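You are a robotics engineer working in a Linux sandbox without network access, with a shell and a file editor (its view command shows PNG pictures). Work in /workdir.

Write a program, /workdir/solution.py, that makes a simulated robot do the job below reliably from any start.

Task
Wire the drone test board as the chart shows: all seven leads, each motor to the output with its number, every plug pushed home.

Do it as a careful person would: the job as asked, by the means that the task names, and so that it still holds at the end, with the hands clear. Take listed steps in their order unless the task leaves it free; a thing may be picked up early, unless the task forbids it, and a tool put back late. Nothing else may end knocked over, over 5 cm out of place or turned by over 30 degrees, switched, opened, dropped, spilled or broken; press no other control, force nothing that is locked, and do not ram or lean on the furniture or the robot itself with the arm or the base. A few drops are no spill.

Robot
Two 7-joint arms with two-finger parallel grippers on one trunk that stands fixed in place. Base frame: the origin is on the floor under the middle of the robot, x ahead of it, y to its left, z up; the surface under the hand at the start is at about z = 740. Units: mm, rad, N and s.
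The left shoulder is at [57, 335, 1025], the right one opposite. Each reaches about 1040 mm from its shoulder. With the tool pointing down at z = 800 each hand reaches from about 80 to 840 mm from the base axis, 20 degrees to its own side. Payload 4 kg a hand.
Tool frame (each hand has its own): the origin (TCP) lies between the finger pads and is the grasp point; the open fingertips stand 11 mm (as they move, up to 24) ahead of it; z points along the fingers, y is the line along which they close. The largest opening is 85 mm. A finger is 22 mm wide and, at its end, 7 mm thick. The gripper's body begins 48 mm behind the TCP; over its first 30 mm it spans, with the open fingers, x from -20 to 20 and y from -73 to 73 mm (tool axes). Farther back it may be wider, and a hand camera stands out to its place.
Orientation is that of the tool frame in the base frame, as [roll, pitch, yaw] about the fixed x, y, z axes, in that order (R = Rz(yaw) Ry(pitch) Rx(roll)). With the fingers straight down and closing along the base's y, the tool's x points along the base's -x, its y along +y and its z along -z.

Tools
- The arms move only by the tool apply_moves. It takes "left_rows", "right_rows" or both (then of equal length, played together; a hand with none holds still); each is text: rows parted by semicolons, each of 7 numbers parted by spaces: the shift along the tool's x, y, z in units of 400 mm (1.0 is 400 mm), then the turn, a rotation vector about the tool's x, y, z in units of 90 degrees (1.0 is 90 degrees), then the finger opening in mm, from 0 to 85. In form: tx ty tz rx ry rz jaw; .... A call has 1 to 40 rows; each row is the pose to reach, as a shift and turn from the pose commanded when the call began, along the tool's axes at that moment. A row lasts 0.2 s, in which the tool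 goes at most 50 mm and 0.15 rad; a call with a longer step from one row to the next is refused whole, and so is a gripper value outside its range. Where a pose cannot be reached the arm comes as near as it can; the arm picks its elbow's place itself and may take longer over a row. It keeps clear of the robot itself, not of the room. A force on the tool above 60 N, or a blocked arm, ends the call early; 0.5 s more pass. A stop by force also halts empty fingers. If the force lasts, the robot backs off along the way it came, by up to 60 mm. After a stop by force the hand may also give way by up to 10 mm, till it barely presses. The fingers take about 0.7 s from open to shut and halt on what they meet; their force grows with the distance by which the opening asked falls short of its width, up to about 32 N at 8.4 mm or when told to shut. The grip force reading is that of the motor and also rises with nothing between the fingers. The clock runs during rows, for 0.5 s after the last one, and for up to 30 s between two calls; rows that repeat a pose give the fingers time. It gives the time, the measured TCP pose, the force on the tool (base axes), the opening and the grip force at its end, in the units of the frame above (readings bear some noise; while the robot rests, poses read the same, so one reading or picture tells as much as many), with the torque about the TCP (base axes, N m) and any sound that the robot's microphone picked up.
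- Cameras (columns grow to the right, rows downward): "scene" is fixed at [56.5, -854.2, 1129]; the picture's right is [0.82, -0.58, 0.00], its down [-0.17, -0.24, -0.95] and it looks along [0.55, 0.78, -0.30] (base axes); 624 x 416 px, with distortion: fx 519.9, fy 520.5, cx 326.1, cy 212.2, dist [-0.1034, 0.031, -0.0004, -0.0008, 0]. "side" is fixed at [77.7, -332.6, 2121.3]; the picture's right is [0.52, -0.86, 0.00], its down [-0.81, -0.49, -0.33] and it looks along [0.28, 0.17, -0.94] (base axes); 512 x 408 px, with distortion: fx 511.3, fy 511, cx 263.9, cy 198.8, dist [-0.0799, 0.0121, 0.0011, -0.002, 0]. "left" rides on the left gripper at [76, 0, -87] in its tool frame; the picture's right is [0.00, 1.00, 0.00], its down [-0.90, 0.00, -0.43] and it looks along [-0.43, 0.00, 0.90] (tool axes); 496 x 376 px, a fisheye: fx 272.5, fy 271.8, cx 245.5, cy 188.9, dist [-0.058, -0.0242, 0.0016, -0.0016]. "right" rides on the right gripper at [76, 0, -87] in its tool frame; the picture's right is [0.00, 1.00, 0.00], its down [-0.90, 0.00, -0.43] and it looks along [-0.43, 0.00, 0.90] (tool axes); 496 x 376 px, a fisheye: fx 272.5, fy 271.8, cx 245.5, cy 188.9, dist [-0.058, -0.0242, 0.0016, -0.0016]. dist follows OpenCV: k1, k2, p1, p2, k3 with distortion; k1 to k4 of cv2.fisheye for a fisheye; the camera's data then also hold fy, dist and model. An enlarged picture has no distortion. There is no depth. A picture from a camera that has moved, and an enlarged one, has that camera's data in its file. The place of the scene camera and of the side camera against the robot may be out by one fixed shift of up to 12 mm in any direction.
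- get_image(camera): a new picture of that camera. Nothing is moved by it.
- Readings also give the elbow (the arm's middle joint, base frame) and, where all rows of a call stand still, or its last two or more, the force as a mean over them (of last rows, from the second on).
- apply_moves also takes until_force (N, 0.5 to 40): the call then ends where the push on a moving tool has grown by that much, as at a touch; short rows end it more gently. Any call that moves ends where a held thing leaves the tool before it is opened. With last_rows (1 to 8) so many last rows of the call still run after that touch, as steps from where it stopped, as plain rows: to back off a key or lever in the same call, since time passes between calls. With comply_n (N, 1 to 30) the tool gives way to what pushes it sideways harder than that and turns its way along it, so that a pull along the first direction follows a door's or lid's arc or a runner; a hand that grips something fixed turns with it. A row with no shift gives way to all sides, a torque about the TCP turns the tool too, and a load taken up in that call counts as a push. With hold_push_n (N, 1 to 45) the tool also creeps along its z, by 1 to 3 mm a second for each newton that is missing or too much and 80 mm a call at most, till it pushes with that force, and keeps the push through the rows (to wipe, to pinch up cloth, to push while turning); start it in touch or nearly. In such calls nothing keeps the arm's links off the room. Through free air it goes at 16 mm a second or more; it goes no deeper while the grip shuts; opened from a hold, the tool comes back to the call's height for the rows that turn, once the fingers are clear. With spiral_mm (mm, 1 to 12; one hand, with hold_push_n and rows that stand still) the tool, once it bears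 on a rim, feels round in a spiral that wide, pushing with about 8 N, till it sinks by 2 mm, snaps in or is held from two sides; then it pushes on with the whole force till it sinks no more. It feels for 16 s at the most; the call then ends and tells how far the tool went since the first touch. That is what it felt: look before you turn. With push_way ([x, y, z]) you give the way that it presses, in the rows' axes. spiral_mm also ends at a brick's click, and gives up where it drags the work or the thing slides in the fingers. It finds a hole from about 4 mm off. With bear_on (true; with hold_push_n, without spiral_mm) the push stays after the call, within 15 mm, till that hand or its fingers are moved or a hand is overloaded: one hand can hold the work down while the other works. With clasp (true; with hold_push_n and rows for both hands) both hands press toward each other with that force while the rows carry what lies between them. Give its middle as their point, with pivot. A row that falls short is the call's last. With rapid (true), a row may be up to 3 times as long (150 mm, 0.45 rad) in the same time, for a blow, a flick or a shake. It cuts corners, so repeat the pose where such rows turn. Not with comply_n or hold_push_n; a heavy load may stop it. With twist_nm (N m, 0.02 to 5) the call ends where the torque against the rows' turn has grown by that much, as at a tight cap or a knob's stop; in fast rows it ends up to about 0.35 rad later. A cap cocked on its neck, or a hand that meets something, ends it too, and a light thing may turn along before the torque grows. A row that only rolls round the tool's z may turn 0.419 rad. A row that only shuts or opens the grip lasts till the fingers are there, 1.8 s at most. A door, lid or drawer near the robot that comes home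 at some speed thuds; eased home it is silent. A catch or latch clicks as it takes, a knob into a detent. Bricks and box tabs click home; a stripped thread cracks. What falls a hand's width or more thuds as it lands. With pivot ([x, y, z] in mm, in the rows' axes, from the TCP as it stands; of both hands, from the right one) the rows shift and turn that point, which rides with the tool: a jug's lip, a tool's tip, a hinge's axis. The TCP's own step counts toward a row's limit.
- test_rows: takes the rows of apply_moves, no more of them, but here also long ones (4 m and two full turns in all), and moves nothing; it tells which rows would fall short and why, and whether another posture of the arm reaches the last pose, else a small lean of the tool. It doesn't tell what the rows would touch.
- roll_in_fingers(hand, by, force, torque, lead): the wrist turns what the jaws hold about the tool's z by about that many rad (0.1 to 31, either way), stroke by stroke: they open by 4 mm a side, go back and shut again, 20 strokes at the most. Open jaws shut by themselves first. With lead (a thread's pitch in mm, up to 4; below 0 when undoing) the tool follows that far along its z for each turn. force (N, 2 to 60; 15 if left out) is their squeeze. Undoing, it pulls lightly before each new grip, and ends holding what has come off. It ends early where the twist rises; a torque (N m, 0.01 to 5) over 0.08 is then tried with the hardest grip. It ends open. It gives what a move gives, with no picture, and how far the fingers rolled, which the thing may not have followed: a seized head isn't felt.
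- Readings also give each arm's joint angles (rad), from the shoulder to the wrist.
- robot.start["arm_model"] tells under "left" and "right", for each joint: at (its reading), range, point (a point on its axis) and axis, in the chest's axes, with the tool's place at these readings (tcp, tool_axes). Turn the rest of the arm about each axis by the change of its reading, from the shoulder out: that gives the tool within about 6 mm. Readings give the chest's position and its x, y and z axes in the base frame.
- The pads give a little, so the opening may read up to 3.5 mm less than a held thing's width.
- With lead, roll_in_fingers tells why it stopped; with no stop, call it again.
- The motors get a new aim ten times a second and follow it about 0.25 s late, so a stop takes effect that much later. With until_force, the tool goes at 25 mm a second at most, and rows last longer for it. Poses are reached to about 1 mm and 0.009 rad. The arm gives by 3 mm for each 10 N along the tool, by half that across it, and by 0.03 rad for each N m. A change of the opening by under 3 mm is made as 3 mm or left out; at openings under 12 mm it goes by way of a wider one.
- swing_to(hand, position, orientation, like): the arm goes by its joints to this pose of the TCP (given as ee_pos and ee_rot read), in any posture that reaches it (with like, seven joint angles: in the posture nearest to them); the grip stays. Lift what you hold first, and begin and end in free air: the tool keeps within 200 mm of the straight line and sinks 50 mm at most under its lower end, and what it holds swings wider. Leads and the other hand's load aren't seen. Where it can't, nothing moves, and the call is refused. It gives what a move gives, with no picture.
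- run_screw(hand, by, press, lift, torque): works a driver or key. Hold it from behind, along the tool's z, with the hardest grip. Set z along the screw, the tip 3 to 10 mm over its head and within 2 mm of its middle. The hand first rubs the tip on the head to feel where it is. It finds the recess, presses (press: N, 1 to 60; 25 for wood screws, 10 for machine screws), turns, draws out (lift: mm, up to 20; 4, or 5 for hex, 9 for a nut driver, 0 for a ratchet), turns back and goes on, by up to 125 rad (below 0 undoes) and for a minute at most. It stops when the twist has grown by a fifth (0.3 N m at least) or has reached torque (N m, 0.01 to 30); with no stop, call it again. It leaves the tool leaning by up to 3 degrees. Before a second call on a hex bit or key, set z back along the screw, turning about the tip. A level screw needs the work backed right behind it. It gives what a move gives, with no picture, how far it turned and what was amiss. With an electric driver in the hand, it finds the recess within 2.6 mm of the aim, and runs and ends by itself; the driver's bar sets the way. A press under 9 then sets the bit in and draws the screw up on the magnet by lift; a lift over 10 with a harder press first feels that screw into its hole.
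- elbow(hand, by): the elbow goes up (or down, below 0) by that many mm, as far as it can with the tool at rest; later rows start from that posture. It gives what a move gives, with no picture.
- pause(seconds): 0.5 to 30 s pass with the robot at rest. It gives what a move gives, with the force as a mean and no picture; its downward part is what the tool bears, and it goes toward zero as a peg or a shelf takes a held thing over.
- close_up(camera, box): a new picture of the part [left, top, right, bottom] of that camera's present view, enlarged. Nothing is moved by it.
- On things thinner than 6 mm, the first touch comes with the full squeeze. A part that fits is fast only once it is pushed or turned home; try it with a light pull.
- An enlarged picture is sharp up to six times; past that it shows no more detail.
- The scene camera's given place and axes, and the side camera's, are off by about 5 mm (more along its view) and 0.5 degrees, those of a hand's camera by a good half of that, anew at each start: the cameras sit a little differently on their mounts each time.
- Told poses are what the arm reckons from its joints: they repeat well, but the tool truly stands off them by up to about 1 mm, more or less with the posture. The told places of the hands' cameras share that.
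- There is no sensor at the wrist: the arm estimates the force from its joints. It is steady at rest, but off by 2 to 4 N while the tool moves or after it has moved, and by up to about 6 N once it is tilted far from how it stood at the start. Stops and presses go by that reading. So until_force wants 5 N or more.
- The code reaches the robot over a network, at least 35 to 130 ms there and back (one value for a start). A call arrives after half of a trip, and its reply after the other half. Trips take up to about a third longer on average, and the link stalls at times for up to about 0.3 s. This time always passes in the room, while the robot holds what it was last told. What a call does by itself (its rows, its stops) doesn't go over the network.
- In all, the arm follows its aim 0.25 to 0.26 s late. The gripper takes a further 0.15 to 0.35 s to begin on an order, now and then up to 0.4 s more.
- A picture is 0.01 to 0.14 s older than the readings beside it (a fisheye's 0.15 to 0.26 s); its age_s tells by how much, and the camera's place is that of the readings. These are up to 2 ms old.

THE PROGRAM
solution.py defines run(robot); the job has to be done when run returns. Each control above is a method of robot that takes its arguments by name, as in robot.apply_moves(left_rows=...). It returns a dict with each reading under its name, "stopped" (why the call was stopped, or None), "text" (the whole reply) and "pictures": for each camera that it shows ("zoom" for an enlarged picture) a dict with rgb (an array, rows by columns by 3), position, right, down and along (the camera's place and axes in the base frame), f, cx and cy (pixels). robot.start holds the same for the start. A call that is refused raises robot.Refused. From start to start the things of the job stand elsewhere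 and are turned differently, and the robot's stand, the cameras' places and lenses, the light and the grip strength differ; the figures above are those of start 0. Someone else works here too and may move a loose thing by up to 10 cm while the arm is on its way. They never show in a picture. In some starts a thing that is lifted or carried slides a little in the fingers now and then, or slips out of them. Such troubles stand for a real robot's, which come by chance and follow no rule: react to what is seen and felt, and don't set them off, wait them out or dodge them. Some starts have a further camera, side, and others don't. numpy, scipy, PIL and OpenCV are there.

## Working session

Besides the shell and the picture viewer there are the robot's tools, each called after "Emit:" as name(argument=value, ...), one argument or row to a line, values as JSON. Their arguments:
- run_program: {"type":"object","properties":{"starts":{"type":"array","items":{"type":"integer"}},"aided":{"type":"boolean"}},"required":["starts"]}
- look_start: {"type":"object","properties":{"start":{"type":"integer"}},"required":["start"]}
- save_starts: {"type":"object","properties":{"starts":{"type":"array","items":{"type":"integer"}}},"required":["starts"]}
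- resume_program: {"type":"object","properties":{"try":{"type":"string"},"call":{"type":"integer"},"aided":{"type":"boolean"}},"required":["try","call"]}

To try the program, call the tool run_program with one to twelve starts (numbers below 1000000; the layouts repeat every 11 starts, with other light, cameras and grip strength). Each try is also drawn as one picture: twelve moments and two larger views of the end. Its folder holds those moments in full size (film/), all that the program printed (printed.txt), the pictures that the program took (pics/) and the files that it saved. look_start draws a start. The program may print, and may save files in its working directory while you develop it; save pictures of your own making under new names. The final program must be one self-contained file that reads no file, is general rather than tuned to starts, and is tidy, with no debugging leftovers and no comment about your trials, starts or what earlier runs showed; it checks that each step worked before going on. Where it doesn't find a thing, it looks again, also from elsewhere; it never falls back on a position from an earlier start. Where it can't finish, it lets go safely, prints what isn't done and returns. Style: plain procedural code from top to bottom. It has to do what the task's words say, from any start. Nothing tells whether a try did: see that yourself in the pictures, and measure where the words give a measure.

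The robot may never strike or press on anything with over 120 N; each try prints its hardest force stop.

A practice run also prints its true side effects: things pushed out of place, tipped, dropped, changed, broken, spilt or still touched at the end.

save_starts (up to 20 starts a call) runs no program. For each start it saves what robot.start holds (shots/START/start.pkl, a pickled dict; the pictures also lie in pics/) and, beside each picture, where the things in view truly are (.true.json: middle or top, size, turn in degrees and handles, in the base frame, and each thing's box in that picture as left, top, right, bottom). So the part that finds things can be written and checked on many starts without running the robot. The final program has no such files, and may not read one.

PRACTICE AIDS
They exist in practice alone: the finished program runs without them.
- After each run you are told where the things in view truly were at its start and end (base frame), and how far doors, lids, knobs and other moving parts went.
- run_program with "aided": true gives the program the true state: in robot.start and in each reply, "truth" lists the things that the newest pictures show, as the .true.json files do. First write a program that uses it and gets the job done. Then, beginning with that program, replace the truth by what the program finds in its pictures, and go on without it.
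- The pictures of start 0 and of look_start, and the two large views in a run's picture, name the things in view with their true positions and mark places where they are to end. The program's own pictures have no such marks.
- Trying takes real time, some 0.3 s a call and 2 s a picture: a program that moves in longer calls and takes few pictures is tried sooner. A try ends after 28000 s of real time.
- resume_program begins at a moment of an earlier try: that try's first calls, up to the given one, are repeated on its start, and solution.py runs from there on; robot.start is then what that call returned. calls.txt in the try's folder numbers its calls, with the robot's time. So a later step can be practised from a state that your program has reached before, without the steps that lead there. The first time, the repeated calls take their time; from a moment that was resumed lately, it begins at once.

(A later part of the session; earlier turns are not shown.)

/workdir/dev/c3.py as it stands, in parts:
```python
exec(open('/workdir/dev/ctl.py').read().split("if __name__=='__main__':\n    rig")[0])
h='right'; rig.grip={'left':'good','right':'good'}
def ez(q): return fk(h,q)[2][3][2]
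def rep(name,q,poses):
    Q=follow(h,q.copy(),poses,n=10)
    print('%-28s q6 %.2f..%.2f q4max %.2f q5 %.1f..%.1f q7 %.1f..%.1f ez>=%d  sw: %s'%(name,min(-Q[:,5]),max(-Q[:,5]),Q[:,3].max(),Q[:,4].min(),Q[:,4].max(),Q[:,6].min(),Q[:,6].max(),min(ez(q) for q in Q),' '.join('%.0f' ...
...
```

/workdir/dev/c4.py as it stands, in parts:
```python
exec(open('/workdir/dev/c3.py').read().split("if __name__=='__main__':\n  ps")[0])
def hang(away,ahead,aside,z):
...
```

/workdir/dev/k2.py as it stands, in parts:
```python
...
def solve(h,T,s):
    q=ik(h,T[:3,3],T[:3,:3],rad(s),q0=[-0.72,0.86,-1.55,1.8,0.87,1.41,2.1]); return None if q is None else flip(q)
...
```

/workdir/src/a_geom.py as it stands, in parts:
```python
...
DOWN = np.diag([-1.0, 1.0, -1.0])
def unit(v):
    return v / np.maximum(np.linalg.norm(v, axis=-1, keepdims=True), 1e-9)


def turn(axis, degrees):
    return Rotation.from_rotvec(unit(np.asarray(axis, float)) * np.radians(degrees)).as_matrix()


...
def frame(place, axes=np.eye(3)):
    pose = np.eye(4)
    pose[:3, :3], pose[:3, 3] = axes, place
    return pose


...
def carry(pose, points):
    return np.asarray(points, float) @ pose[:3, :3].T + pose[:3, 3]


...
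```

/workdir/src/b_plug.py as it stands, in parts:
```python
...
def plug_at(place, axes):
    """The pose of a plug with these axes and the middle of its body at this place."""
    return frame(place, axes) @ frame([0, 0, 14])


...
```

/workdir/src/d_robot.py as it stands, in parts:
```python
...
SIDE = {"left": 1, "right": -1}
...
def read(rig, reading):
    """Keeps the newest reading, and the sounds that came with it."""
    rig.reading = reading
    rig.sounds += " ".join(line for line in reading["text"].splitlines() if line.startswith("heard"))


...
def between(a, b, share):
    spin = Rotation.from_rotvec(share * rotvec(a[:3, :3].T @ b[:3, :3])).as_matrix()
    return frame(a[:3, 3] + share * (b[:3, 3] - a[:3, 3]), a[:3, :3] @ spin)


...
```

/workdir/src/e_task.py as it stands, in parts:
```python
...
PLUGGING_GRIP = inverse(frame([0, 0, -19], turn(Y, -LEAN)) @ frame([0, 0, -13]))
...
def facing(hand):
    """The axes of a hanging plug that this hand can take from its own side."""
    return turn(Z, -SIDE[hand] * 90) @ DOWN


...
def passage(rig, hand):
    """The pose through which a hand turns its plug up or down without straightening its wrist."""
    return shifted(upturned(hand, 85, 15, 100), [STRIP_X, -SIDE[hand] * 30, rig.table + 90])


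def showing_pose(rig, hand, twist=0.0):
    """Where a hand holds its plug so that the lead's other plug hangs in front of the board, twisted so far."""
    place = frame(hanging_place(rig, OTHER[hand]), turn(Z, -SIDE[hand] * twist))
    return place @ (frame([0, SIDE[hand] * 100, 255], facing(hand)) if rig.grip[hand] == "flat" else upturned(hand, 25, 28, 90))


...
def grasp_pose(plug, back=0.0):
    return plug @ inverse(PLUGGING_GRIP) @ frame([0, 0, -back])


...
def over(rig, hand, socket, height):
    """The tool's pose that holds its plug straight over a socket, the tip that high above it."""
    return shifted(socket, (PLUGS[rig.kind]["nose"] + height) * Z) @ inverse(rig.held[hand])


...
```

View /workdir/v/a.png

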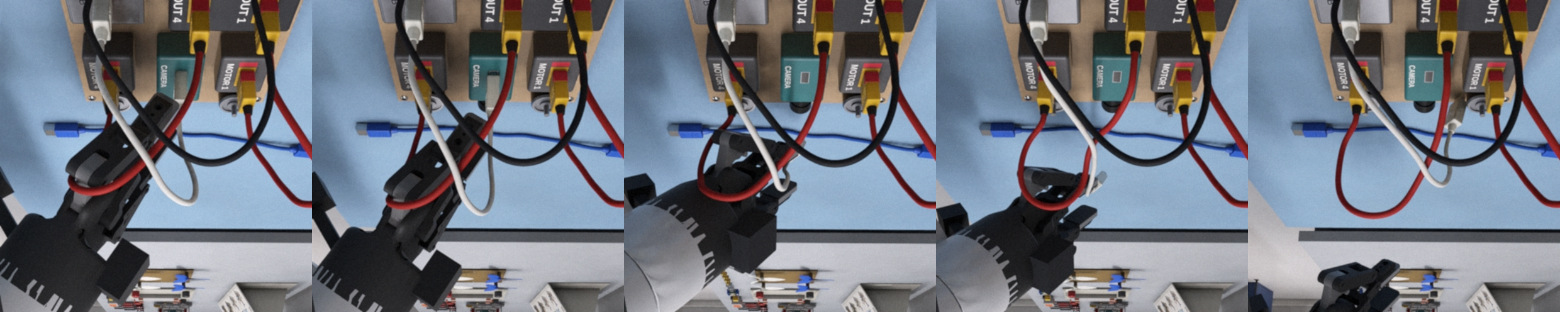

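```bash
cd /workdir; cat > dev/c5.py <<'E'
exec(open('/workdir/dev/c3.py').read().split("if __name__=='__main__':\n  ps")[0])
def torsion(A,B):
    # Hermite curve from A's rear to B's rear, parallel transport of A's x axis
    pa,pb=carry(A,[0,0,-35]),carry(B,[0,0,-35]); ta,tb=-A[:3,2],B[:3,2]
    t=np.linspace(0,1,80)[:,None]
    for k in np.arange(100,900,10):
        P=(2*t**3-3*t**2+1)*pa+(t**3-2*t**2+t)*k*ta+(-2*t**3+3*t**2)*pb+(t**3-t**2)*k*tb
        if np.linalg.norm(np.diff(P,axis=0),axis=1).sum()>246: break
    T=np.vstack([ta,unit(np.diff(P,axis=0)),tb]); d=A[:3,0]
    for u,v in zip(T,T[1:]):
        c=np.cross(u,v); d=Rotation.from_rotvec(unit(c)*np.arctan2(np.linalg.norm(c),u@v)).apply(d)
    return np.degrees(np.arctan2(d@B[:3,1],d@B[:3,0]))
def track(WA,WB):
    out=[]
    for i in range(len(WA)-1):
        for s in np.linspace(0,1,15): out.append(torsion(between(WA[i],WA[i+1],s)@PLUGGING_GRIP,between(WB[i],WB[i+1],s)@PLUGGING_GRIP))
    o=np.degrees(np.unwrap(np.radians(out))); return np.round(o[14::15]-o[0])
def sbs(hand,across): return [grasp_pose(frame([x,SIDE[hand]*88,740+z],turn(Z,-SIDE[hand]*(90 if across else d))@DOWN)) for x,z,d in ((460,170,90),(475,200,45),(510,210,0))]
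for ha,ta,tw,away in ((0,0,0,0),(1,0,70,-20),(0,1,70,-20),(1,0,-45,45),(0,1,-45,45)):
    top=showing_pose(rig,'right',tw); take=grasp_pose(plug_at([440,30,910],turn(Z,away)@facing('left'))); g=sbs('left',ta)
    print('holder across',ha,'taker across',ta,'twist',tw,track([top,showing_pose(rig,'right'),passage(rig,'right'),*sbs('right',ha)],[take,between(take,g[0],.5),g[0],*g]))
rig.kind='white'; rig.held={'left':PLUGGING_GRIP,'right':PLUGGING_GRIP}
for h,y,w in (('right',-178,-266),('left',78,166)):
    S=sbs(h,1); sock=frame([607,y,776],facing(h)); wait_=frame([560,w,776],facing(h))
    q=solve(h,S[0],92); q=rep(h+' across',q,[S[1],S[2],over(rig,h,wait_,150),over(rig,h,wait_,60),over(rig,h,sock,45),over(rig,h,sock,-9)])
    for s in (60,80,95): print(s,solve(h,over(rig,h,sock,-9),s), 'elbow z',ez(solve(h,over(rig,h,sock,-9),s)))
E
python3 dev/c5.py
```

```text
[[-3.1 -2.2 -3.1  0.  -3.1 -2.  -3.1]
 [ 3.1  2.2  3.1  2.5  3.1  2.   3.1]]
holder across 0 taker across 0 twist 0 [  4. 165. 180. 180. 180.]
holder across 1 taker across 0 twist 70 [ 84. 255. 270. 315. 360.]
holder across 0 taker across 1 twist 70 [ 84. 255. 270. 225. 180.]
holder across 1 taker across 0 twist -45 [-63.  75.  90. 135. 180.]
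holder across 0 taker across 1 twist -45 [-63.  75.  90.  45.   0.]
right across                 q6 1.21..1.56 q4max 1.85 q5 -2.1..-1.9 q7 0.2..0.8 ez>=1011  sw: 92 93 94 102 102 100 100
60 [-0.6  1.2 -1.1  1.4 -2.5 -0.9  1.1] elbow z 1171.021467168001
80 [-0.6  1.4 -1.5  1.4 -2.2 -1.1  0.9] elbow z 1093.442350378627
95 [-0.6  1.6 -1.7  1.4 -1.9 -1.3  0.8] elbow z 1031.5357417927257
left across                  q6 1.21..1.44 q4max 1.85 q5 -2.1..-1.9 q7 0.2..0.6 ez>=1027  sw: 92 93 94 98 98 96 96
60 [-0.4  1.2 -1.1  1.4 -2.5 -0.8  0.9] elbow z 1169.3876580193817
80 [-0.4  1.4 -1.4  1.4 -2.1 -1.   0.7] elbow z 1092.8240024022034
95 [-0.4  1.6 -1.7  1.4 -1.9 -1.2  0.6] elbow z 1031.7206360410191
```

```bash
cd /workdir; ls; wc -l src/*.py; cat build.sh; cat src/a_geom.py
```

```text
build.sh
dev
pics
runs
shots
solution.py
src
start0
v
  134 src/a_geom.py
  255 src/b_plug.py
   95 src/c_board.py
  218 src/d_robot.py
  632 src/e_task.py
   58 src/z_debug.py
 1392 total
#!/bin/sh
cd /workdir; cat src/[a-e]_*.py "$@" src/z_debug.py > solution.py; python3 -c "import ast;ast.parse(open('/workdir/solution.py').read())"
"""Wires the drone test board: seven leads, each taken up with two hands and pushed home."""
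import time
from contextlib import suppress
from types import SimpleNamespace

import cv2
import numpy as np
from scipy.ndimage import gaussian_filter1d, maximum_filter
from scipy.optimize import least_squares
from scipy.spatial.transform import Rotation

# ---------------------------------------------------------------- geometry

X, Y, Z = np.eye(3)
DOWN = np.diag([-1.0, 1.0, -1.0])


def unit(v):
    return v / np.maximum(np.linalg.norm(v, axis=-1, keepdims=True), 1e-9)


def turn(axis, degrees):
    return Rotation.from_rotvec(unit(np.asarray(axis, float)) * np.radians(degrees)).as_matrix()


def rotvec(matrix):
    return Rotation.from_matrix(matrix).as_rotvec()


def frame(place, axes=np.eye(3)):
    pose = np.eye(4)
    pose[:3, :3], pose[:3, 3] = axes, place
    return pose


def inverse(pose):
    return frame(-pose[:3, :3].T @ pose[:3, 3], pose[:3, :3].T)


def carry(pose, points):
    return np.asarray(points, float) @ pose[:3, :3].T + pose[:3, 3]


def nudge(six):
    """The small pose given by a shift in mm and a rotation vector in degrees."""
    return frame(six[:3], Rotation.from_rotvec(np.radians(six[3:6])).as_matrix())


def shifted(pose, shift):
    return frame(pose[:3, 3] + shift, pose[:3, :3])


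def apart(a, b):
    """Distance in mm and angle in degrees between two poses."""
    return (np.linalg.norm(a[:3, 3] - b[:3, 3]),
            np.degrees(np.linalg.norm(rotvec(a[:3, :3].T @ b[:3, :3]))))


def heading(v):
    return np.degrees(np.arctan2(v[1], v[0]))


def wrap(degrees):
    return (degrees + 180) % 360 - 180


# ---------------------------------------------------------------- pictures

def project(view, points, pose=None):
    """Pixels at which a view shows points of the base frame."""
    v = carry(inverse(view["pose"] if pose is None else pose), points)
    if view["dist"] is None:
        flat = v[..., :2] / np.maximum(v[..., 2:], 1.0)
    else:
        r = np.maximum(np.linalg.norm(v[..., :2], axis=-1, keepdims=True), 1e-9)
        angle = np.minimum(np.arctan2(r, v[..., 2:]), 1.5)
        bent = angle * (1 + sum(k * angle ** (2 * i + 2) for i, k in enumerate(view["dist"])))
        flat = v[..., :2] / r * bent
    return flat * view["focal"] + view["middle"]


def as_view(picture, mount):
    told = frame(picture["position"], np.c_[picture["right"], picture["down"], picture["along"]])
    told[:3, :3] = Rotation.from_matrix(told[:3, :3]).as_matrix()
    return {"rgb": picture["rgb"].astype(np.float32), "told": told, "pose": told @ mount,
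            "focal": np.array([picture["f"], picture.get("fy", picture["f"])]),
            "middle": np.array([picture["cx"], picture["cy"]]) - 0.5,
            "dist": picture["dist"] if picture.get("model") == "fisheye" else None}


def sample(image, pixels):
    pixels = pixels.astype(np.float32)
    return cv2.remap(image, pixels[..., 0], pixels[..., 1], cv2.INTER_LINEAR, borderMode=cv2.BORDER_REPLICATE)


def in_picture(view, pixels, margin=0):
    size = np.array(view["rgb"].shape[1::-1])
    return np.all((pixels >= margin) & (pixels <= size - 1 - margin), axis=-1)


def find_edges(view, pixels, normals, reach):
    """The strongest colour step near each pixel along its normal: its place and its strength."""
    step = max(0.5, reach / 16)
    along = np.arange(-reach - 3 * step, reach + 3.1 * step, step)
    lines = pixels[:, None] + along[:, None] * normals[:, None]
    aside = (normals[:, ::-1] * [1, -1])[:, None] * max(1.0, step)
    profile = sum(sample(view["rgb"], lines + k * aside) for k in (-1, 0, 1)) / 3
    slope = np.linalg.norm(gaussian_filter1d(profile, 1.5, axis=1, order=1), axis=2)
    peaks = (slope[:, 1:-1] >= slope[:, :-2]) & (slope[:, 1:-1] > slope[:, 2:]) & (abs(along[1:-1]) <= reach)
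    merit = peaks * np.sqrt(slope[:, 1:-1]) * np.exp(-0.8 * (along[1:-1] / reach) ** 2)
    best, rows = merit.argmax(axis=1) + 1, np.arange(len(pixels))
    before, top, after = (slope[rows, best + k] for k in (-1, 0, 1))
    offset = along[best] + step * 0.5 * (before - after) / np.minimum(before - 2 * top + after, -1e-6)
    strength = top * 4 * peaks[rows, best - 1] * in_picture(view, pixels, reach + 2)
    return pixels + np.clip(offset, -reach, reach)[:, None] * normals, strength


def edge_marks(view, points, tangents, reach):
    """For points on an outline: the edges found in the picture, their normals and weights."""
    pixels = project(view, points)
    way = unit(project(view, points + 0.2 * tangents) - pixels)
    normals = way[:, ::-1] * [1, -1]
    found, strength = find_edges(view, pixels, normals, reach)
    return found, normals, np.clip((strength - 6) / 20, 0, 1)


def fit_to_edges(gaps, weights, values, spread, soft):
    """Values, held to zero by their spreads, that make the gaps to the edges small; wide gaps count little."""
    slopes = np.stack([gaps(values + step) - gaps(values - step) for step in 0.01 * np.eye(len(values))], axis=1) / 0.02
    idle = gaps(values) - slopes @ values
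    for _ in range(12):
        pulls = slopes.T * weights / (1 + ((idle + slopes @ values) / soft) ** 2) / 0.25 ** 2
        values = np.linalg.solve(pulls @ slopes + np.diag(1 / spread ** 2), -pulls @ idle)
    return values
```

```bash
cd /workdir; cat src/b_plug.py
```

```text
# ---------------------------------------------------------------- plugs
# A plug's frame lies in the middle of its body's front face: z along the pins, y along its width
# (toward the red band), x through its thickness. A seated plug has the axes DOWN.

PLUGS = {
    "red": {"body": (11.0, 21.0, 28.0), "round": 1.5, "nose": 9.7, "cable": 4.6, "colours": ("yellow", "red")},
    "black": {"body": (11.0, 13.0, 28.0), "round": 2.5, "nose": 9.5, "cable": 3.6, "colours": ("black", "black")},
    "white": {"body": (10.0, 17.0, 28.0), "round": 1.5, "nose": 9.0, "cable": 4.0, "colours": ("white", "white")},
    "blue": {"body": (11.9, 14.85, 25.9), "round": 1.5, "nose": 13.5, "cable": 4.6, "colours": ("blue", "blue")},
}


def rod(y, *rings):
    """Corner points of a round part, from (z, radius) pairs."""
    a = np.arange(20) * np.pi / 10
    return np.vstack([np.c_[r * np.cos(a), y + r * np.sin(a), z + 0 * a] for z, r in rings])


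def block(*rings):
    """Corner points of an angular part, from (z, thickness, width) triples."""
    return np.array([(i * t / 2, j * w / 2, z) for z, t, w in rings for i in (-1, 1) for j in (-1, 1)])


def rounded(thick, wide, long, radius):
    corners = block((-radius, thick - 2 * radius, wide - 2 * radius),
                    (radius - long, thick - 2 * radius, wide - 2 * radius))
    ways = unit(np.array([(i, j, k) for i in range(3) for j in range(3) for k in range(3)][1:], float))
    return np.vstack([c + radius * ways * np.sign(c + [0, 0, long / 2]) for c in corners])


def plug_parts(kind, cable=8.0):
    """The convex parts of a plug with a piece of its cable, as (name, corner points)."""
    plug = PLUGS[kind]
    long, nose, r = plug["body"][2], plug["nose"], plug["cable"] / 2
    noses = {
        "red": [rod(5.5, (0, 2.5), (nose - 2, 2.5), (nose, 1.4)), rod(-5.5, (0, 1.9), (nose - 2, 1.9), (nose, 1.0))],
        "black": [rod(0, (0, 2.75), (nose - 2, 2.75), (nose, 1.4))],
        "white": [block((0, 4.3, 12.1), (nose - 1.7, 4.3, 12.1), (nose, 2.4, 10.2))],
        "blue": [block((0, 7.9, 11.8), (nose - 2.3, 7.9, 11.8), (nose, 4.4, 9.4))],
    }[kind]
    return [("body", rounded(*plug["body"], plug["round"])), *(("nose", n) for n in noses),
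            ("sleeve", rod(0, (-long, 4.3), (-long - 7.4, 3.2))),
            ("cable", rod(0, (-long - 7.4, r), (-long - 7.4 - cable, r)))]


def silhouettes(view, parts, pose):
    """The parts as a view shows them, the farthest first: name, outline in the plug and in pixels."""
    eye = carry(inverse(pose), view["pose"][:3, 3])
    shown = []
    for name, corners in sorted(parts, key=lambda part: tuple(
            -abs(eye[i] - np.clip(eye[i], part[1][:, i].min(), part[1][:, i].max())) for i in (2, 1))):
        pixels = project(view, carry(pose, corners)).astype(np.float32)
        hull = cv2.convexHull(pixels, returnPoints=False)[:, 0]
        shown.append((name, corners[hull], pixels[hull]))
    return shown


def plug_outline(view, kind, pose, held=False):
    """Points, in the plug's frame, along its visible outlines, and their tangents; of a held plug,
    not those beside the finger pads."""
    shown = silhouettes(view, plug_parts(kind), pose)
    points, tangents = [], []
    for i, (name, corners, _) in enumerate(shown):
        if name == "cable":
            continue
        sides = np.roll(corners, -1, axis=0) - corners
        ends = np.r_[0, np.cumsum(np.linalg.norm(sides, axis=1))]
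        places = np.arange(0.35, ends[-1], 0.7)
        side = np.searchsorted(ends, places) - 1
        ways = unit(sides[side])
        along = corners[side] + ways * (places - ends[side])[:, None]
        for point, way, pixel in zip(along, ways, project(view, carry(pose, along))):
            if held and name == "body" and point[2] < -6 and abs(point[1]) > PLUGS[kind]["body"][1] / 2 - 1.5:
                continue
            if all(cv2.pointPolygonTest(cover, tuple(pixel), True) < -2 for _, _, cover in shown[i + 1:]):
                points.append(point)
                tangents.append(way)
    return np.array(points), np.array(tangents)


def ramp(values, low, high):
    return np.clip((values - low) / (high - low), 0, 1)


def tints(rgb):
    """Red against blue, green against both, and brightness, all as logarithms."""
    red, green, blue = np.moveaxis(np.log(rgb + 12), -1, 0)
    return np.stack([red - blue, green - (red + blue) / 2, (red + green + blue) / 3], axis=-1)


def table_tints(rgb):
    """The tints of the light blue table top in a picture, or None if it hardly shows."""
    t = tints(rgb[::3, ::3]).reshape(-1, 3)
    t = t[(t[:, 0] < -0.09) & (t[:, 0] > -0.8) & (abs(t[:, 1]) < 0.13) & (t[:, 2] > 4.3)]
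    if len(t) < 0.04 * rgb[::3, ::3, 0].size:
        return None
    return np.median(t[t[:, 2] >= np.percentile(t[:, 2], 40)], axis=0)


def colour_maps(rgb, table):
    """How much each pixel looks like each colour, from 0 to 1."""
    table = np.array([-0.3, 0.03, 5.2]) if table is None else table
    warm, green, bright = np.moveaxis(tints(rgb) - table, -1, 0)
    grey = max(-table[0], 0.16)
    neutral = ramp(warm / grey, 0.3, 0.7) * ramp(warm - grey, 0.45, 0.3)
    return {
        "yellow": ramp(warm - grey, 0.25, 0.55) * ramp(green, 0.02, 0.1),
        "red": ramp(warm - grey, 0.2, 0.5) * ramp(green, -0.05, -0.15),
        "blue": ramp(warm, -0.2, -0.45) * ramp(green, 0.12, 0.04),
        "black": np.maximum(ramp(bright, -0.7, -1.0) * ramp(abs(warm - 0.8 * grey), 0.5, 0.3),
                            ramp(bright, -0.25, -0.5) * neutral),
        "white": ramp(bright, -0.9, -0.6) * neutral,
        "table": ramp(warm / grey, 0.7, 0.3) * ramp(warm, -0.45, -0.25) * ramp(bright, -1.0, -0.7),
    }


def search_plug(view, kind, poses, normal, radius, scale, cable=12.0, count=None):
    """Slides a plug, in each of some poses, over the plane through them. Gives (score, pose) pairs:
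    the best place for each pose, or with `count` so many best places of all."""
    eye, centre = view["pose"][:3, 3], middle(poses[0])
    normal = unit(normal) * np.sign(normal @ (centre - eye))
    first = unit(np.cross(normal, Y if abs(normal[1]) < 0.7 else X))
    axes = np.c_[first, np.cross(normal, first), normal]
    local = axes.T @ (centre - eye)
    flat = {"pose": frame(eye, axes), "focal": scale * local[2], "middle": -scale * local[:2], "dist": None}
    parts = plug_parts(kind, cable)
    shapes = [silhouettes(flat, parts, pose) for pose in poses]
    half = int(max(abs(pixels).max() for shape in shapes for _, _, pixels in shape) + 5 * scale)
    span = half + int(radius * scale)
    steps = np.arange(-span, span + 1) / scale
    pixels = project(view, centre + steps[None, :, None] * axes[:, 0] + steps[:, None, None] * axes[:, 1])
    maps = colour_maps(sample(view["rgb"], pixels), table_tints(view["rgb"]))
    body_map, cable_map = ((maps[c] * in_picture(view, pixels)).astype(np.float32) for c in PLUGS[kind]["colours"])
    if kind == "red":
        body_map = np.maximum(body_map, 0.5 * cable_map)
    rim_map = np.float32(np.maximum(body_map, 0.5 * (1 - maps["table"])))
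    scores = []
    for shape in shapes:
        label = np.zeros((2 * half + 1, 2 * half + 1), np.uint8)
        for name, _, outline in shape:
            cv2.fillConvexPoly(label, np.round((outline + half) * 16).astype(np.int32),
                               {"body": 1, "cable": 2, "sleeve": 3 if kind == "red" else 1, "nose": 3}[name], shift=4)
        gap = cv2.distanceTransform((label == 0).astype(np.uint8), cv2.DIST_L2, 3) / scale
        around = (gap > 1.5 / scale) & (gap < 5)
        by_cord = cv2.dilate((label == 2).astype(np.uint8), np.ones((int(9 * scale),) * 2)) > 0
        body, rim, cord, cord_rim = (
            cv2.matchTemplate(colour, np.float32(mask / max(mask.sum(), 1)), cv2.TM_CCORR) for colour, mask in
            ((body_map, label == 1), (rim_map, around), (cable_map, label == 2), (cable_map, around & by_cord)))
        scores.append(body ** 2 * (1 - rim) ** 2 * (0.55 + 0.45 * (cord - cord_rim)))
    if count is None:
        peaks = [(i, *np.unravel_index(score.argmax(), score.shape)) for i, score in enumerate(scores)]
    else:
        best, which = np.max(scores, axis=0), np.argmax(scores, axis=0)
        rows, columns = np.nonzero(best == maximum_filter(best, int(15 * scale)))
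        peaks = [(which[rows[i], columns[i]], rows[i], columns[i]) for i in np.argsort(-best[rows, columns])[:count]]
    return [(float(scores[i][row, column]), shifted(poses[i], axes[:, :2] @ (np.array([column, row]) - span + half) / scale))
            for i, row, column in peaks]


def fit_plug(views, kind, start, expected, spread, reaches=(2.0, 1.5, 1.0, 0.6, 0.4), held=False):
    """Lays a plug's outline onto the edges in some views. `spread` tells how far, along and about its own
    axes, it may be from `expected`. Gives the pose and the share of the outline that met an edge."""
    centre = frame([0, 0, -14])
    scales = [view["focal"][0] / np.linalg.norm(middle(start) - view["pose"][:3, 3]) for view in views]
    offset = inverse(expected @ centre) @ start @ centre
    values = np.r_[offset[:3, 3], np.degrees(rotvec(offset[:3, :3])), np.zeros(2 * len(views))]
    spread = np.r_[spread, np.full(2 * len(views), 0.25 if len(views) > 1 else 0.02)]

    def pose_of(values):
        return expected @ centre @ nudge(values) @ inverse(centre)

    def gaps(values):
        pose = pose_of(values)
        return np.concatenate([np.sum(((project(view, carry(pose, points)) - found) / scale + drift) * normals, axis=1)
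                               for view, scale, drift, (points, found, normals, _) in
                               zip(views, scales, values[6:].reshape(-1, 2), marks)])

    for reach in reaches:
        pose, marks = pose_of(values), []
        for view, scale, drift in zip(views, scales, values[6:].reshape(-1, 2)):
            points, tangents = plug_outline(view, kind, pose, held)
            marks.append((points, *edge_marks(dict(view, middle=view["middle"] + drift * scale), carry(pose, points),
                                              tangents @ pose[:3, :3].T, max(2.0, reach * scale))))
        weights = np.concatenate([mark[3] for mark in marks])
        values = fit_to_edges(gaps, weights, values, spread, reach / 4)
    return pose_of(values), float(np.mean((abs(gaps(values)) < 0.22) * np.minimum(2 * weights, 1)))


def search_held(view, kind, expected):
    """The pose near an expected one, slid between the pads, whose outline lies best on edges."""
    points, tangents = plug_outline(view, kind, expected, held=True)
    scale = view["focal"][0] / np.linalg.norm(middle(expected) - view["pose"][:3, 3])
    soft = cv2.GaussianBlur(16 * np.sqrt(view["rgb"]), (0, 0), 0.35 * scale)
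    way = unit(project(view, carry(expected, points + 0.2 * tangents)) - project(view, carry(expected, points)))
    shifts = np.mgrid[0:1, -2.4:2.5:0.3, -13:13.1:0.3].reshape(3, -1).T
    pixels = project(view, carry(expected, points + shifts[:, None]))
    across, down = (sample(cv2.Sobel(soft, cv2.CV_32F, dx, 1 - dx) * scale / 8, pixels) for dx in (1, 0))
    over = np.sum((across * way[:, 1:] - down * way[:, :1]) ** 2, axis=2)
    along = np.sum((across * way[:, :1] + down * way[:, 1:]) ** 2, axis=2)
    scores = np.mean(np.tanh(np.sqrt(np.maximum(over - 2 * along, 0)) / 40), axis=1) - 0.006 * abs(shifts[:, 2])
    return expected @ frame(shifts[scores.argmax()])


def crossing(views, points):
    """Where the rays from two views through a point each come closest to one another, and how far from them that is."""
    eyes = [view["pose"][:3, 3] for view in views]
    across = [np.eye(3) - np.outer(unit(point - eye), unit(point - eye)) for eye, point in zip(eyes, points)]
    place = np.linalg.solve(sum(across), sum(a @ eye for a, eye in zip(across, eyes)))
    return place, np.linalg.norm(across[0] @ (place - eyes[0]))


def spun(plug, degrees):
    """The same plug, turned about the upright through its middle."""
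    return plug_at(middle(plug), turn(Z, degrees) @ plug[:3, :3])


def leaning(plug, tilts, rolls):
    """A hanging plug's poses when it is tilted by these angles, each in all directions, and rolled by those."""
    ways = [turn(turn(Z, way) @ X, tilt) for tilt in tilts for way in np.linspace(0, 360, 1 + tilt // 4, endpoint=False)]
    return [plug_at(middle(plug), way @ turn(Z, roll) @ plug[:3, :3]) for way in ways for roll in rolls]


def plug_in_views(views, kind, upright, tilts):
    """The pose of a plug that hangs near an upright one, from two views, and the share of its outline that fits."""
    poses = leaning(upright, tilts, range(-60, 91, 30))
    pairs = sorted(zip(*(search_plug(view, kind, poses, Z, 20, 1.2, cable=8) for view in views)),
                   key=lambda pair: -pair[0][0] * pair[1][0])
    starts = [plug_at(crossing(views, [middle(a), middle(b)])[0], a[:3, :3]) for (_, a), (_, b) in pairs[:12]]
    return max((fit_plug(views, kind, start, start, [4, 4, 4, 10, 10, 15], (3, 2, 1.2, 0.6, 0.6)) for start in starts),
               key=lambda fit: fit[1])


def middle(plug):
    return carry(plug, [0, 0, -14])


def plug_at(place, axes):
    """The pose of a plug with these axes and the middle of its body at this place."""
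    return frame(place, axes) @ frame([0, 0, 14])


def lying(kind, place, level, degrees, on_edge=False):
    """A plug that lies on a level, flat or on its narrow side, with its pins toward a heading."""
    axes = turn(Z, degrees) @ np.c_[Z, -Y, X] @ turn(Z, 90 * on_edge)
    return plug_at([place[0], place[1], level + PLUGS[kind]["body"][int(on_edge)] / 2], axes)


def band_side(view, plug):
    """Above 0 where a red lead's plug shows its band on the plug's +y side, below 0 on the other."""
    face = 5.5 * np.sign(carry(inverse(plug), view["pose"][:3, 3])[0])
    along, across = np.meshgrid(np.linspace(-10, -3.5, 6), np.linspace(7, 9.5, 4))
    green = [np.median(tints(sample(view["rgb"], project(view, carry(
        plug, np.dstack([0 * along + face, side * across, along])))))[..., 1]) for side in (1, -1)]
    return green[1] - green[0]
```

```bash
cd /workdir; cat src/c_board.py; cat src/z_debug.py
```

```text
# ---------------------------------------------------------------- the board
# The board's frame lies in the middle of the plane of its sockets, x away from the robot.

SOCKETS = {
    "MOTOR 1": ("red", 54, -128), "OUT 1": ("red", 54, -56), "OUT 3": ("red", 54, 56), "MOTOR 3": ("red", 54, 128),
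    "OUT 4": ("red", 10, -56), "OUT 2": ("red", 10, 56), "MOTOR 4": ("red", -54, -128), "MOTOR 2": ("red", -54, 128),
    "hub 12 V": ("black", 32, 0), "computer 12 V": ("black", -52, 0),
    "CAMERA": ("white", 2, -128), "USB": ("white", -52, -46),
    "SCANNER": ("blue", 2, 128), "LAN": ("blue", -52, 46),
}
# The chart's connections, those far from the robot first so that no plug stands in a later one's way.
CHART = [("OUT 1", "MOTOR 1"), ("OUT 3", "MOTOR 3"), ("hub 12 V", "computer 12 V"),
         ("OUT 4", "MOTOR 4"), ("OUT 2", "MOTOR 2"), ("CAMERA", "USB"), ("SCANNER", "LAN")]
SOCKET_HEIGHT = 36.0
BOARD_HALF = np.array([82.0, 192.0])


def socket_pose(board, name):
    """The pose of a plug that is home in this socket."""
    return board @ frame([*SOCKETS[name][1:], 0], DOWN)


def rectangle(half_x, low_y, high_y):
    corners = np.array([(-half_x, low_y, 0), (half_x, low_y, 0), (half_x, high_y, 0), (-half_x, high_y, 0)])
    sides = np.roll(corners, -1, axis=0) - corners
    return [(c + share * s, unit(s)) for c, s in zip(corners, sides) for share in np.linspace(0.15, 0.85, 7)]


def circle(y, radius):
    return [(np.array([radius * np.cos(a), y + radius * np.sin(a), 0]), np.array([-np.sin(a), np.cos(a), 0]))
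            for a in np.arange(16) * np.pi / 8]


def socket_outlines(names):
    """Points and tangents, in the board's frame, of the outlines that these sockets show."""
    shapes = {"red": rectangle(7.1, -12.1, 18.1) + circle(5.5, 2.95) + circle(-5.5, 2.23), "black": circle(0, 3.12) * 2,
              "white": rectangle(2.78, -6.57, 6.57), "blue": rectangle(4.45, -6.45, 6.45)}
    pairs = [(point + [*SOCKETS[name][1:], 0], way) for name in names for point, way in shapes[SOCKETS[name][0]]]
    return np.array([p for p, _ in pairs]), np.array([w for _, w in pairs])


def search_board(view, level):
    """The board's rough pose, from the pattern of its eight yellow and red sockets, or None."""
    xs, ys = np.arange(330, 900, 1.0), np.arange(-450, 450, 1.0)
    pixels = project(view, np.dstack([*np.meshgrid(xs, ys, indexing="ij"), np.full((len(xs), len(ys)), level)]))
    maps = colour_maps(sample(view["rgb"], pixels), table_tints(view["rgb"]))
    marks = np.float32(np.maximum(maps["yellow"], maps["red"]) * in_picture(view, pixels))
    marks = cv2.morphologyEx(marks, cv2.MORPH_CLOSE, np.ones((8, 8)))
    blobs = np.clip(cv2.blur(marks, (31, 15)) - cv2.blur(marks, (45, 29)), 0, 1)
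    pattern = np.array([(x, y + 3, 0) for kind, x, y in SOCKETS.values() if kind == "red"], float)
    best = (0.25, None)
    for degrees in np.arange(-25, 25.1, 1):
        cells = np.round(pattern @ turn(Z, degrees).T).astype(int)
        votes = np.mean([np.roll(blobs, -cell[:2], axis=(0, 1)) for cell in cells], axis=0)
        i, j = np.unravel_index(votes.argmax(), votes.shape)
        if votes[i, j] > best[0]:
            best = (votes[i, j], frame([xs[i], ys[j], level], turn(Z, degrees)))
    return best[1]


def board_in_view(view, board, names, spread, reaches):
    """Lays socket outlines onto a view's edges: the board's pose as that view tells it, and the share that fits."""
    points, tangents = socket_outlines(names)
    centre = frame(points.mean(axis=0))
    scale = view["focal"][0] / np.linalg.norm(carry(board, points[0]) - view["pose"][:3, 3])

    def pose_of(six):
        return board @ centre @ nudge(six) @ inverse(centre)

    def gaps(six):
        return np.sum((project(view, carry(pose_of(six), points)) - found) * normals, axis=1) / scale

    six, warm = np.zeros(6), dict(view, rgb=np.repeat(view["rgb"][..., :1] - view["rgb"][..., 2:], 3, axis=2))
    for reach in reaches:
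        pose = pose_of(six)
        found, normals, weights = edge_marks(view if reach < 2 else warm, carry(pose, points),
                                             tangents @ pose[:3, :3].T, max(1.5, reach * scale))
        six = fit_to_edges(gaps, weights, six, spread, reach / 3)
    return pose_of(six), float(np.mean((abs(gaps(six)) < max(0.25, 0.7 / scale)) * np.minimum(2 * weights, 1)))


def solve_mounts(sights, board):
    """The board's pose and each hand camera's true seat, from (hand, told camera pose, board as seen) triples."""
    def misfit(values):
        guess = board @ nudge(np.r_[values[:3], 0, 0, values[3]])
        gaps = [values[4:] / np.tile([2.5] * 3 + [0.3] * 3, 2)]
        for hand, told, seen in sights:
            seat = nudge(values[4:10] if hand == "left" else values[10:])
            gap = inverse(guess) @ told @ seat @ inverse(told) @ seen
            gaps.append(np.r_[gap[:3, 3] / 0.5, np.degrees(rotvec(gap[:3, :3])) / 0.15])
        return np.concatenate(gaps)

    values = least_squares(misfit, np.zeros(16), loss="soft_l1", f_scale=2).x
    return board @ nudge(np.r_[values[:3], 0, 0, values[3]]), {"left": nudge(values[4:10]), "right": nudge(values[10:])}

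# ======== development hooks
import pickle, traceback
np.set_printoptions(precision=2, suppress=True, linewidth=200)
LOG = open("log.txt", "w", buffering=1); NOTE = [0]; CALLS = [0]; TRUTH = [[]]
def log(*a): print(*a, file=LOG)
def fmt(v):
    if isinstance(v, np.ndarray) and v.shape == (4, 4): return str(np.round(np.r_[v[:3, 3], np.degrees(rotvec(v[:3, :3]))], 1))
    return str(np.round(v, 2)) if isinstance(v, (float, np.floating, np.ndarray)) else str(v)
def note(rig, what, view=None, kind=None, pose=None, **kw):
    s = "t=%.1f c=%d %s " % (rig.reading["t"], CALLS[0], what)
    if view is not None:
        NOTE[0] += 1; name = "n%03d_%s" % (NOTE[0], what); s = name[:4] + " " + s + str(kind) + " "
        im = view["rgb"].astype(np.uint8)
        pickle.dump(dict(view=dict(view, rgb=cv2.imencode(".png", im)[1]), kind=kind, pose=pose, kw=kw, board=rig.board, seat=rig.seat, table=getattr(rig, "table", 740)), open(name + ".pkl", "wb"))
        if pose is not None and kind in PLUGS:
            s += "at %s axis %s yaw %.0f " % (np.round(middle(pose), 1), pose[:3, 2], heading(pose[:3, 1]) - 90)
            T = [t for t in TRUTH[0] if "plug" in t["name"] and np.linalg.norm(t["centre"] - middle(pose)) < 14]
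            if T: s += "TRUE %s tilt %s/%.0f " % (np.round(carry(inverse(pose), T[0]["centre"]) + [0, 0, 13], 1), T[0].get("tilt"), np.degrees(np.arccos(abs(pose[2, 2]))))
    log(s + " ".join("%s=%s" % (k, fmt(v)) for k, v in kw.items()))
def dbg_swivel(r, h):
    R = Rotation.from_euler("xyz", r[h + "_ee_rot"]).as_matrix(); s = np.array([60, SIDE[h] * 335, 1025.]); n = unit(np.array(r[h + "_ee_pos"]) - 309.5 * R[:, 2] - s)
    up = unit(Z - n * n[2]); e = np.array(r[h + "_elbow"]) - s
    return np.degrees(np.arctan2(e @ np.cross(up, n) * SIDE[h], e @ up))
FAULT = globals().get("FAULT", [])
class Spy:
    def __init__(s, robot): s.robot = robot; s.start = robot.start; s.Refused = robot.Refused
    def __getattr__(s, name):
        def call(**kw):
            if name == "apply_moves" and FAULT:
                hit = FAULT[0](kw)
                if hit:
                    h, k = hit; F = FAULT.pop(); log("INJECT", h, k)
                    for g in HANDS:
                        if g + "_rows" in kw:
                            rows = kw[g + "_rows"].split(";")[:k + 3]
                            if g == h: rows = rows[:k] + [" ".join(r.split()[:6] + ["40"]) for r in rows[k:]]
                            kw[g + "_rows"] = ";".join(rows)
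                    call(**kw); call(**{h + "_rows": "0 0 0 0 0 0 40"}); r = dict(call(**{h + "_rows": "0 0 0 0 0 0 0"})); r["stopped"] = "injected: the held thing left the tool"
                    FAULT.append(F); return r
            CALLS[0] += 1
            try: r = getattr(s.robot, name)(**kw)
            except s.Refused as e: log("  refused", name, e); raise
            if r.get("truth"): TRUTH[0] = r["truth"]
            if "left_ee_pos" in r:
                hs = [h for h in HANDS if h + "_rows" in kw or kw.get("hand") == h]
                o = {k: v for k, v in kw.items() if "rows" not in k and k not in ("push_way", "like", "orientation")}
                log("  c%d t=%.1f %s %s" % (CALLS[0], r["t"], name[:5], o or ""), " | ".join("%s %s q=%s sw=%.0f F=%s w=%.1f" % (h[0], np.round(r[h + "_ee_pos"], 1), np.round(r[h + "_joint angles"][3:], 1), dbg_swivel(r, h), r[h + "_force"], r[h + "_gripper_width"]) for h in hs))
                for l in r["text"].split("\n"):
                    if l and not l.startswith(("t:", "left_", "right_", "chest", "left joints allow", "right joints allow", "truth")): log("     >>", l[:200])
            return r
        return call
real_run = run
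def run(robot):
    t0 = time.time()
    try: real_run(Spy(robot))
    except Exception as e: log(traceback.format_exc()); print("FAILED", repr(e))
    log("real %.0f s" % (time.time() - t0))
```

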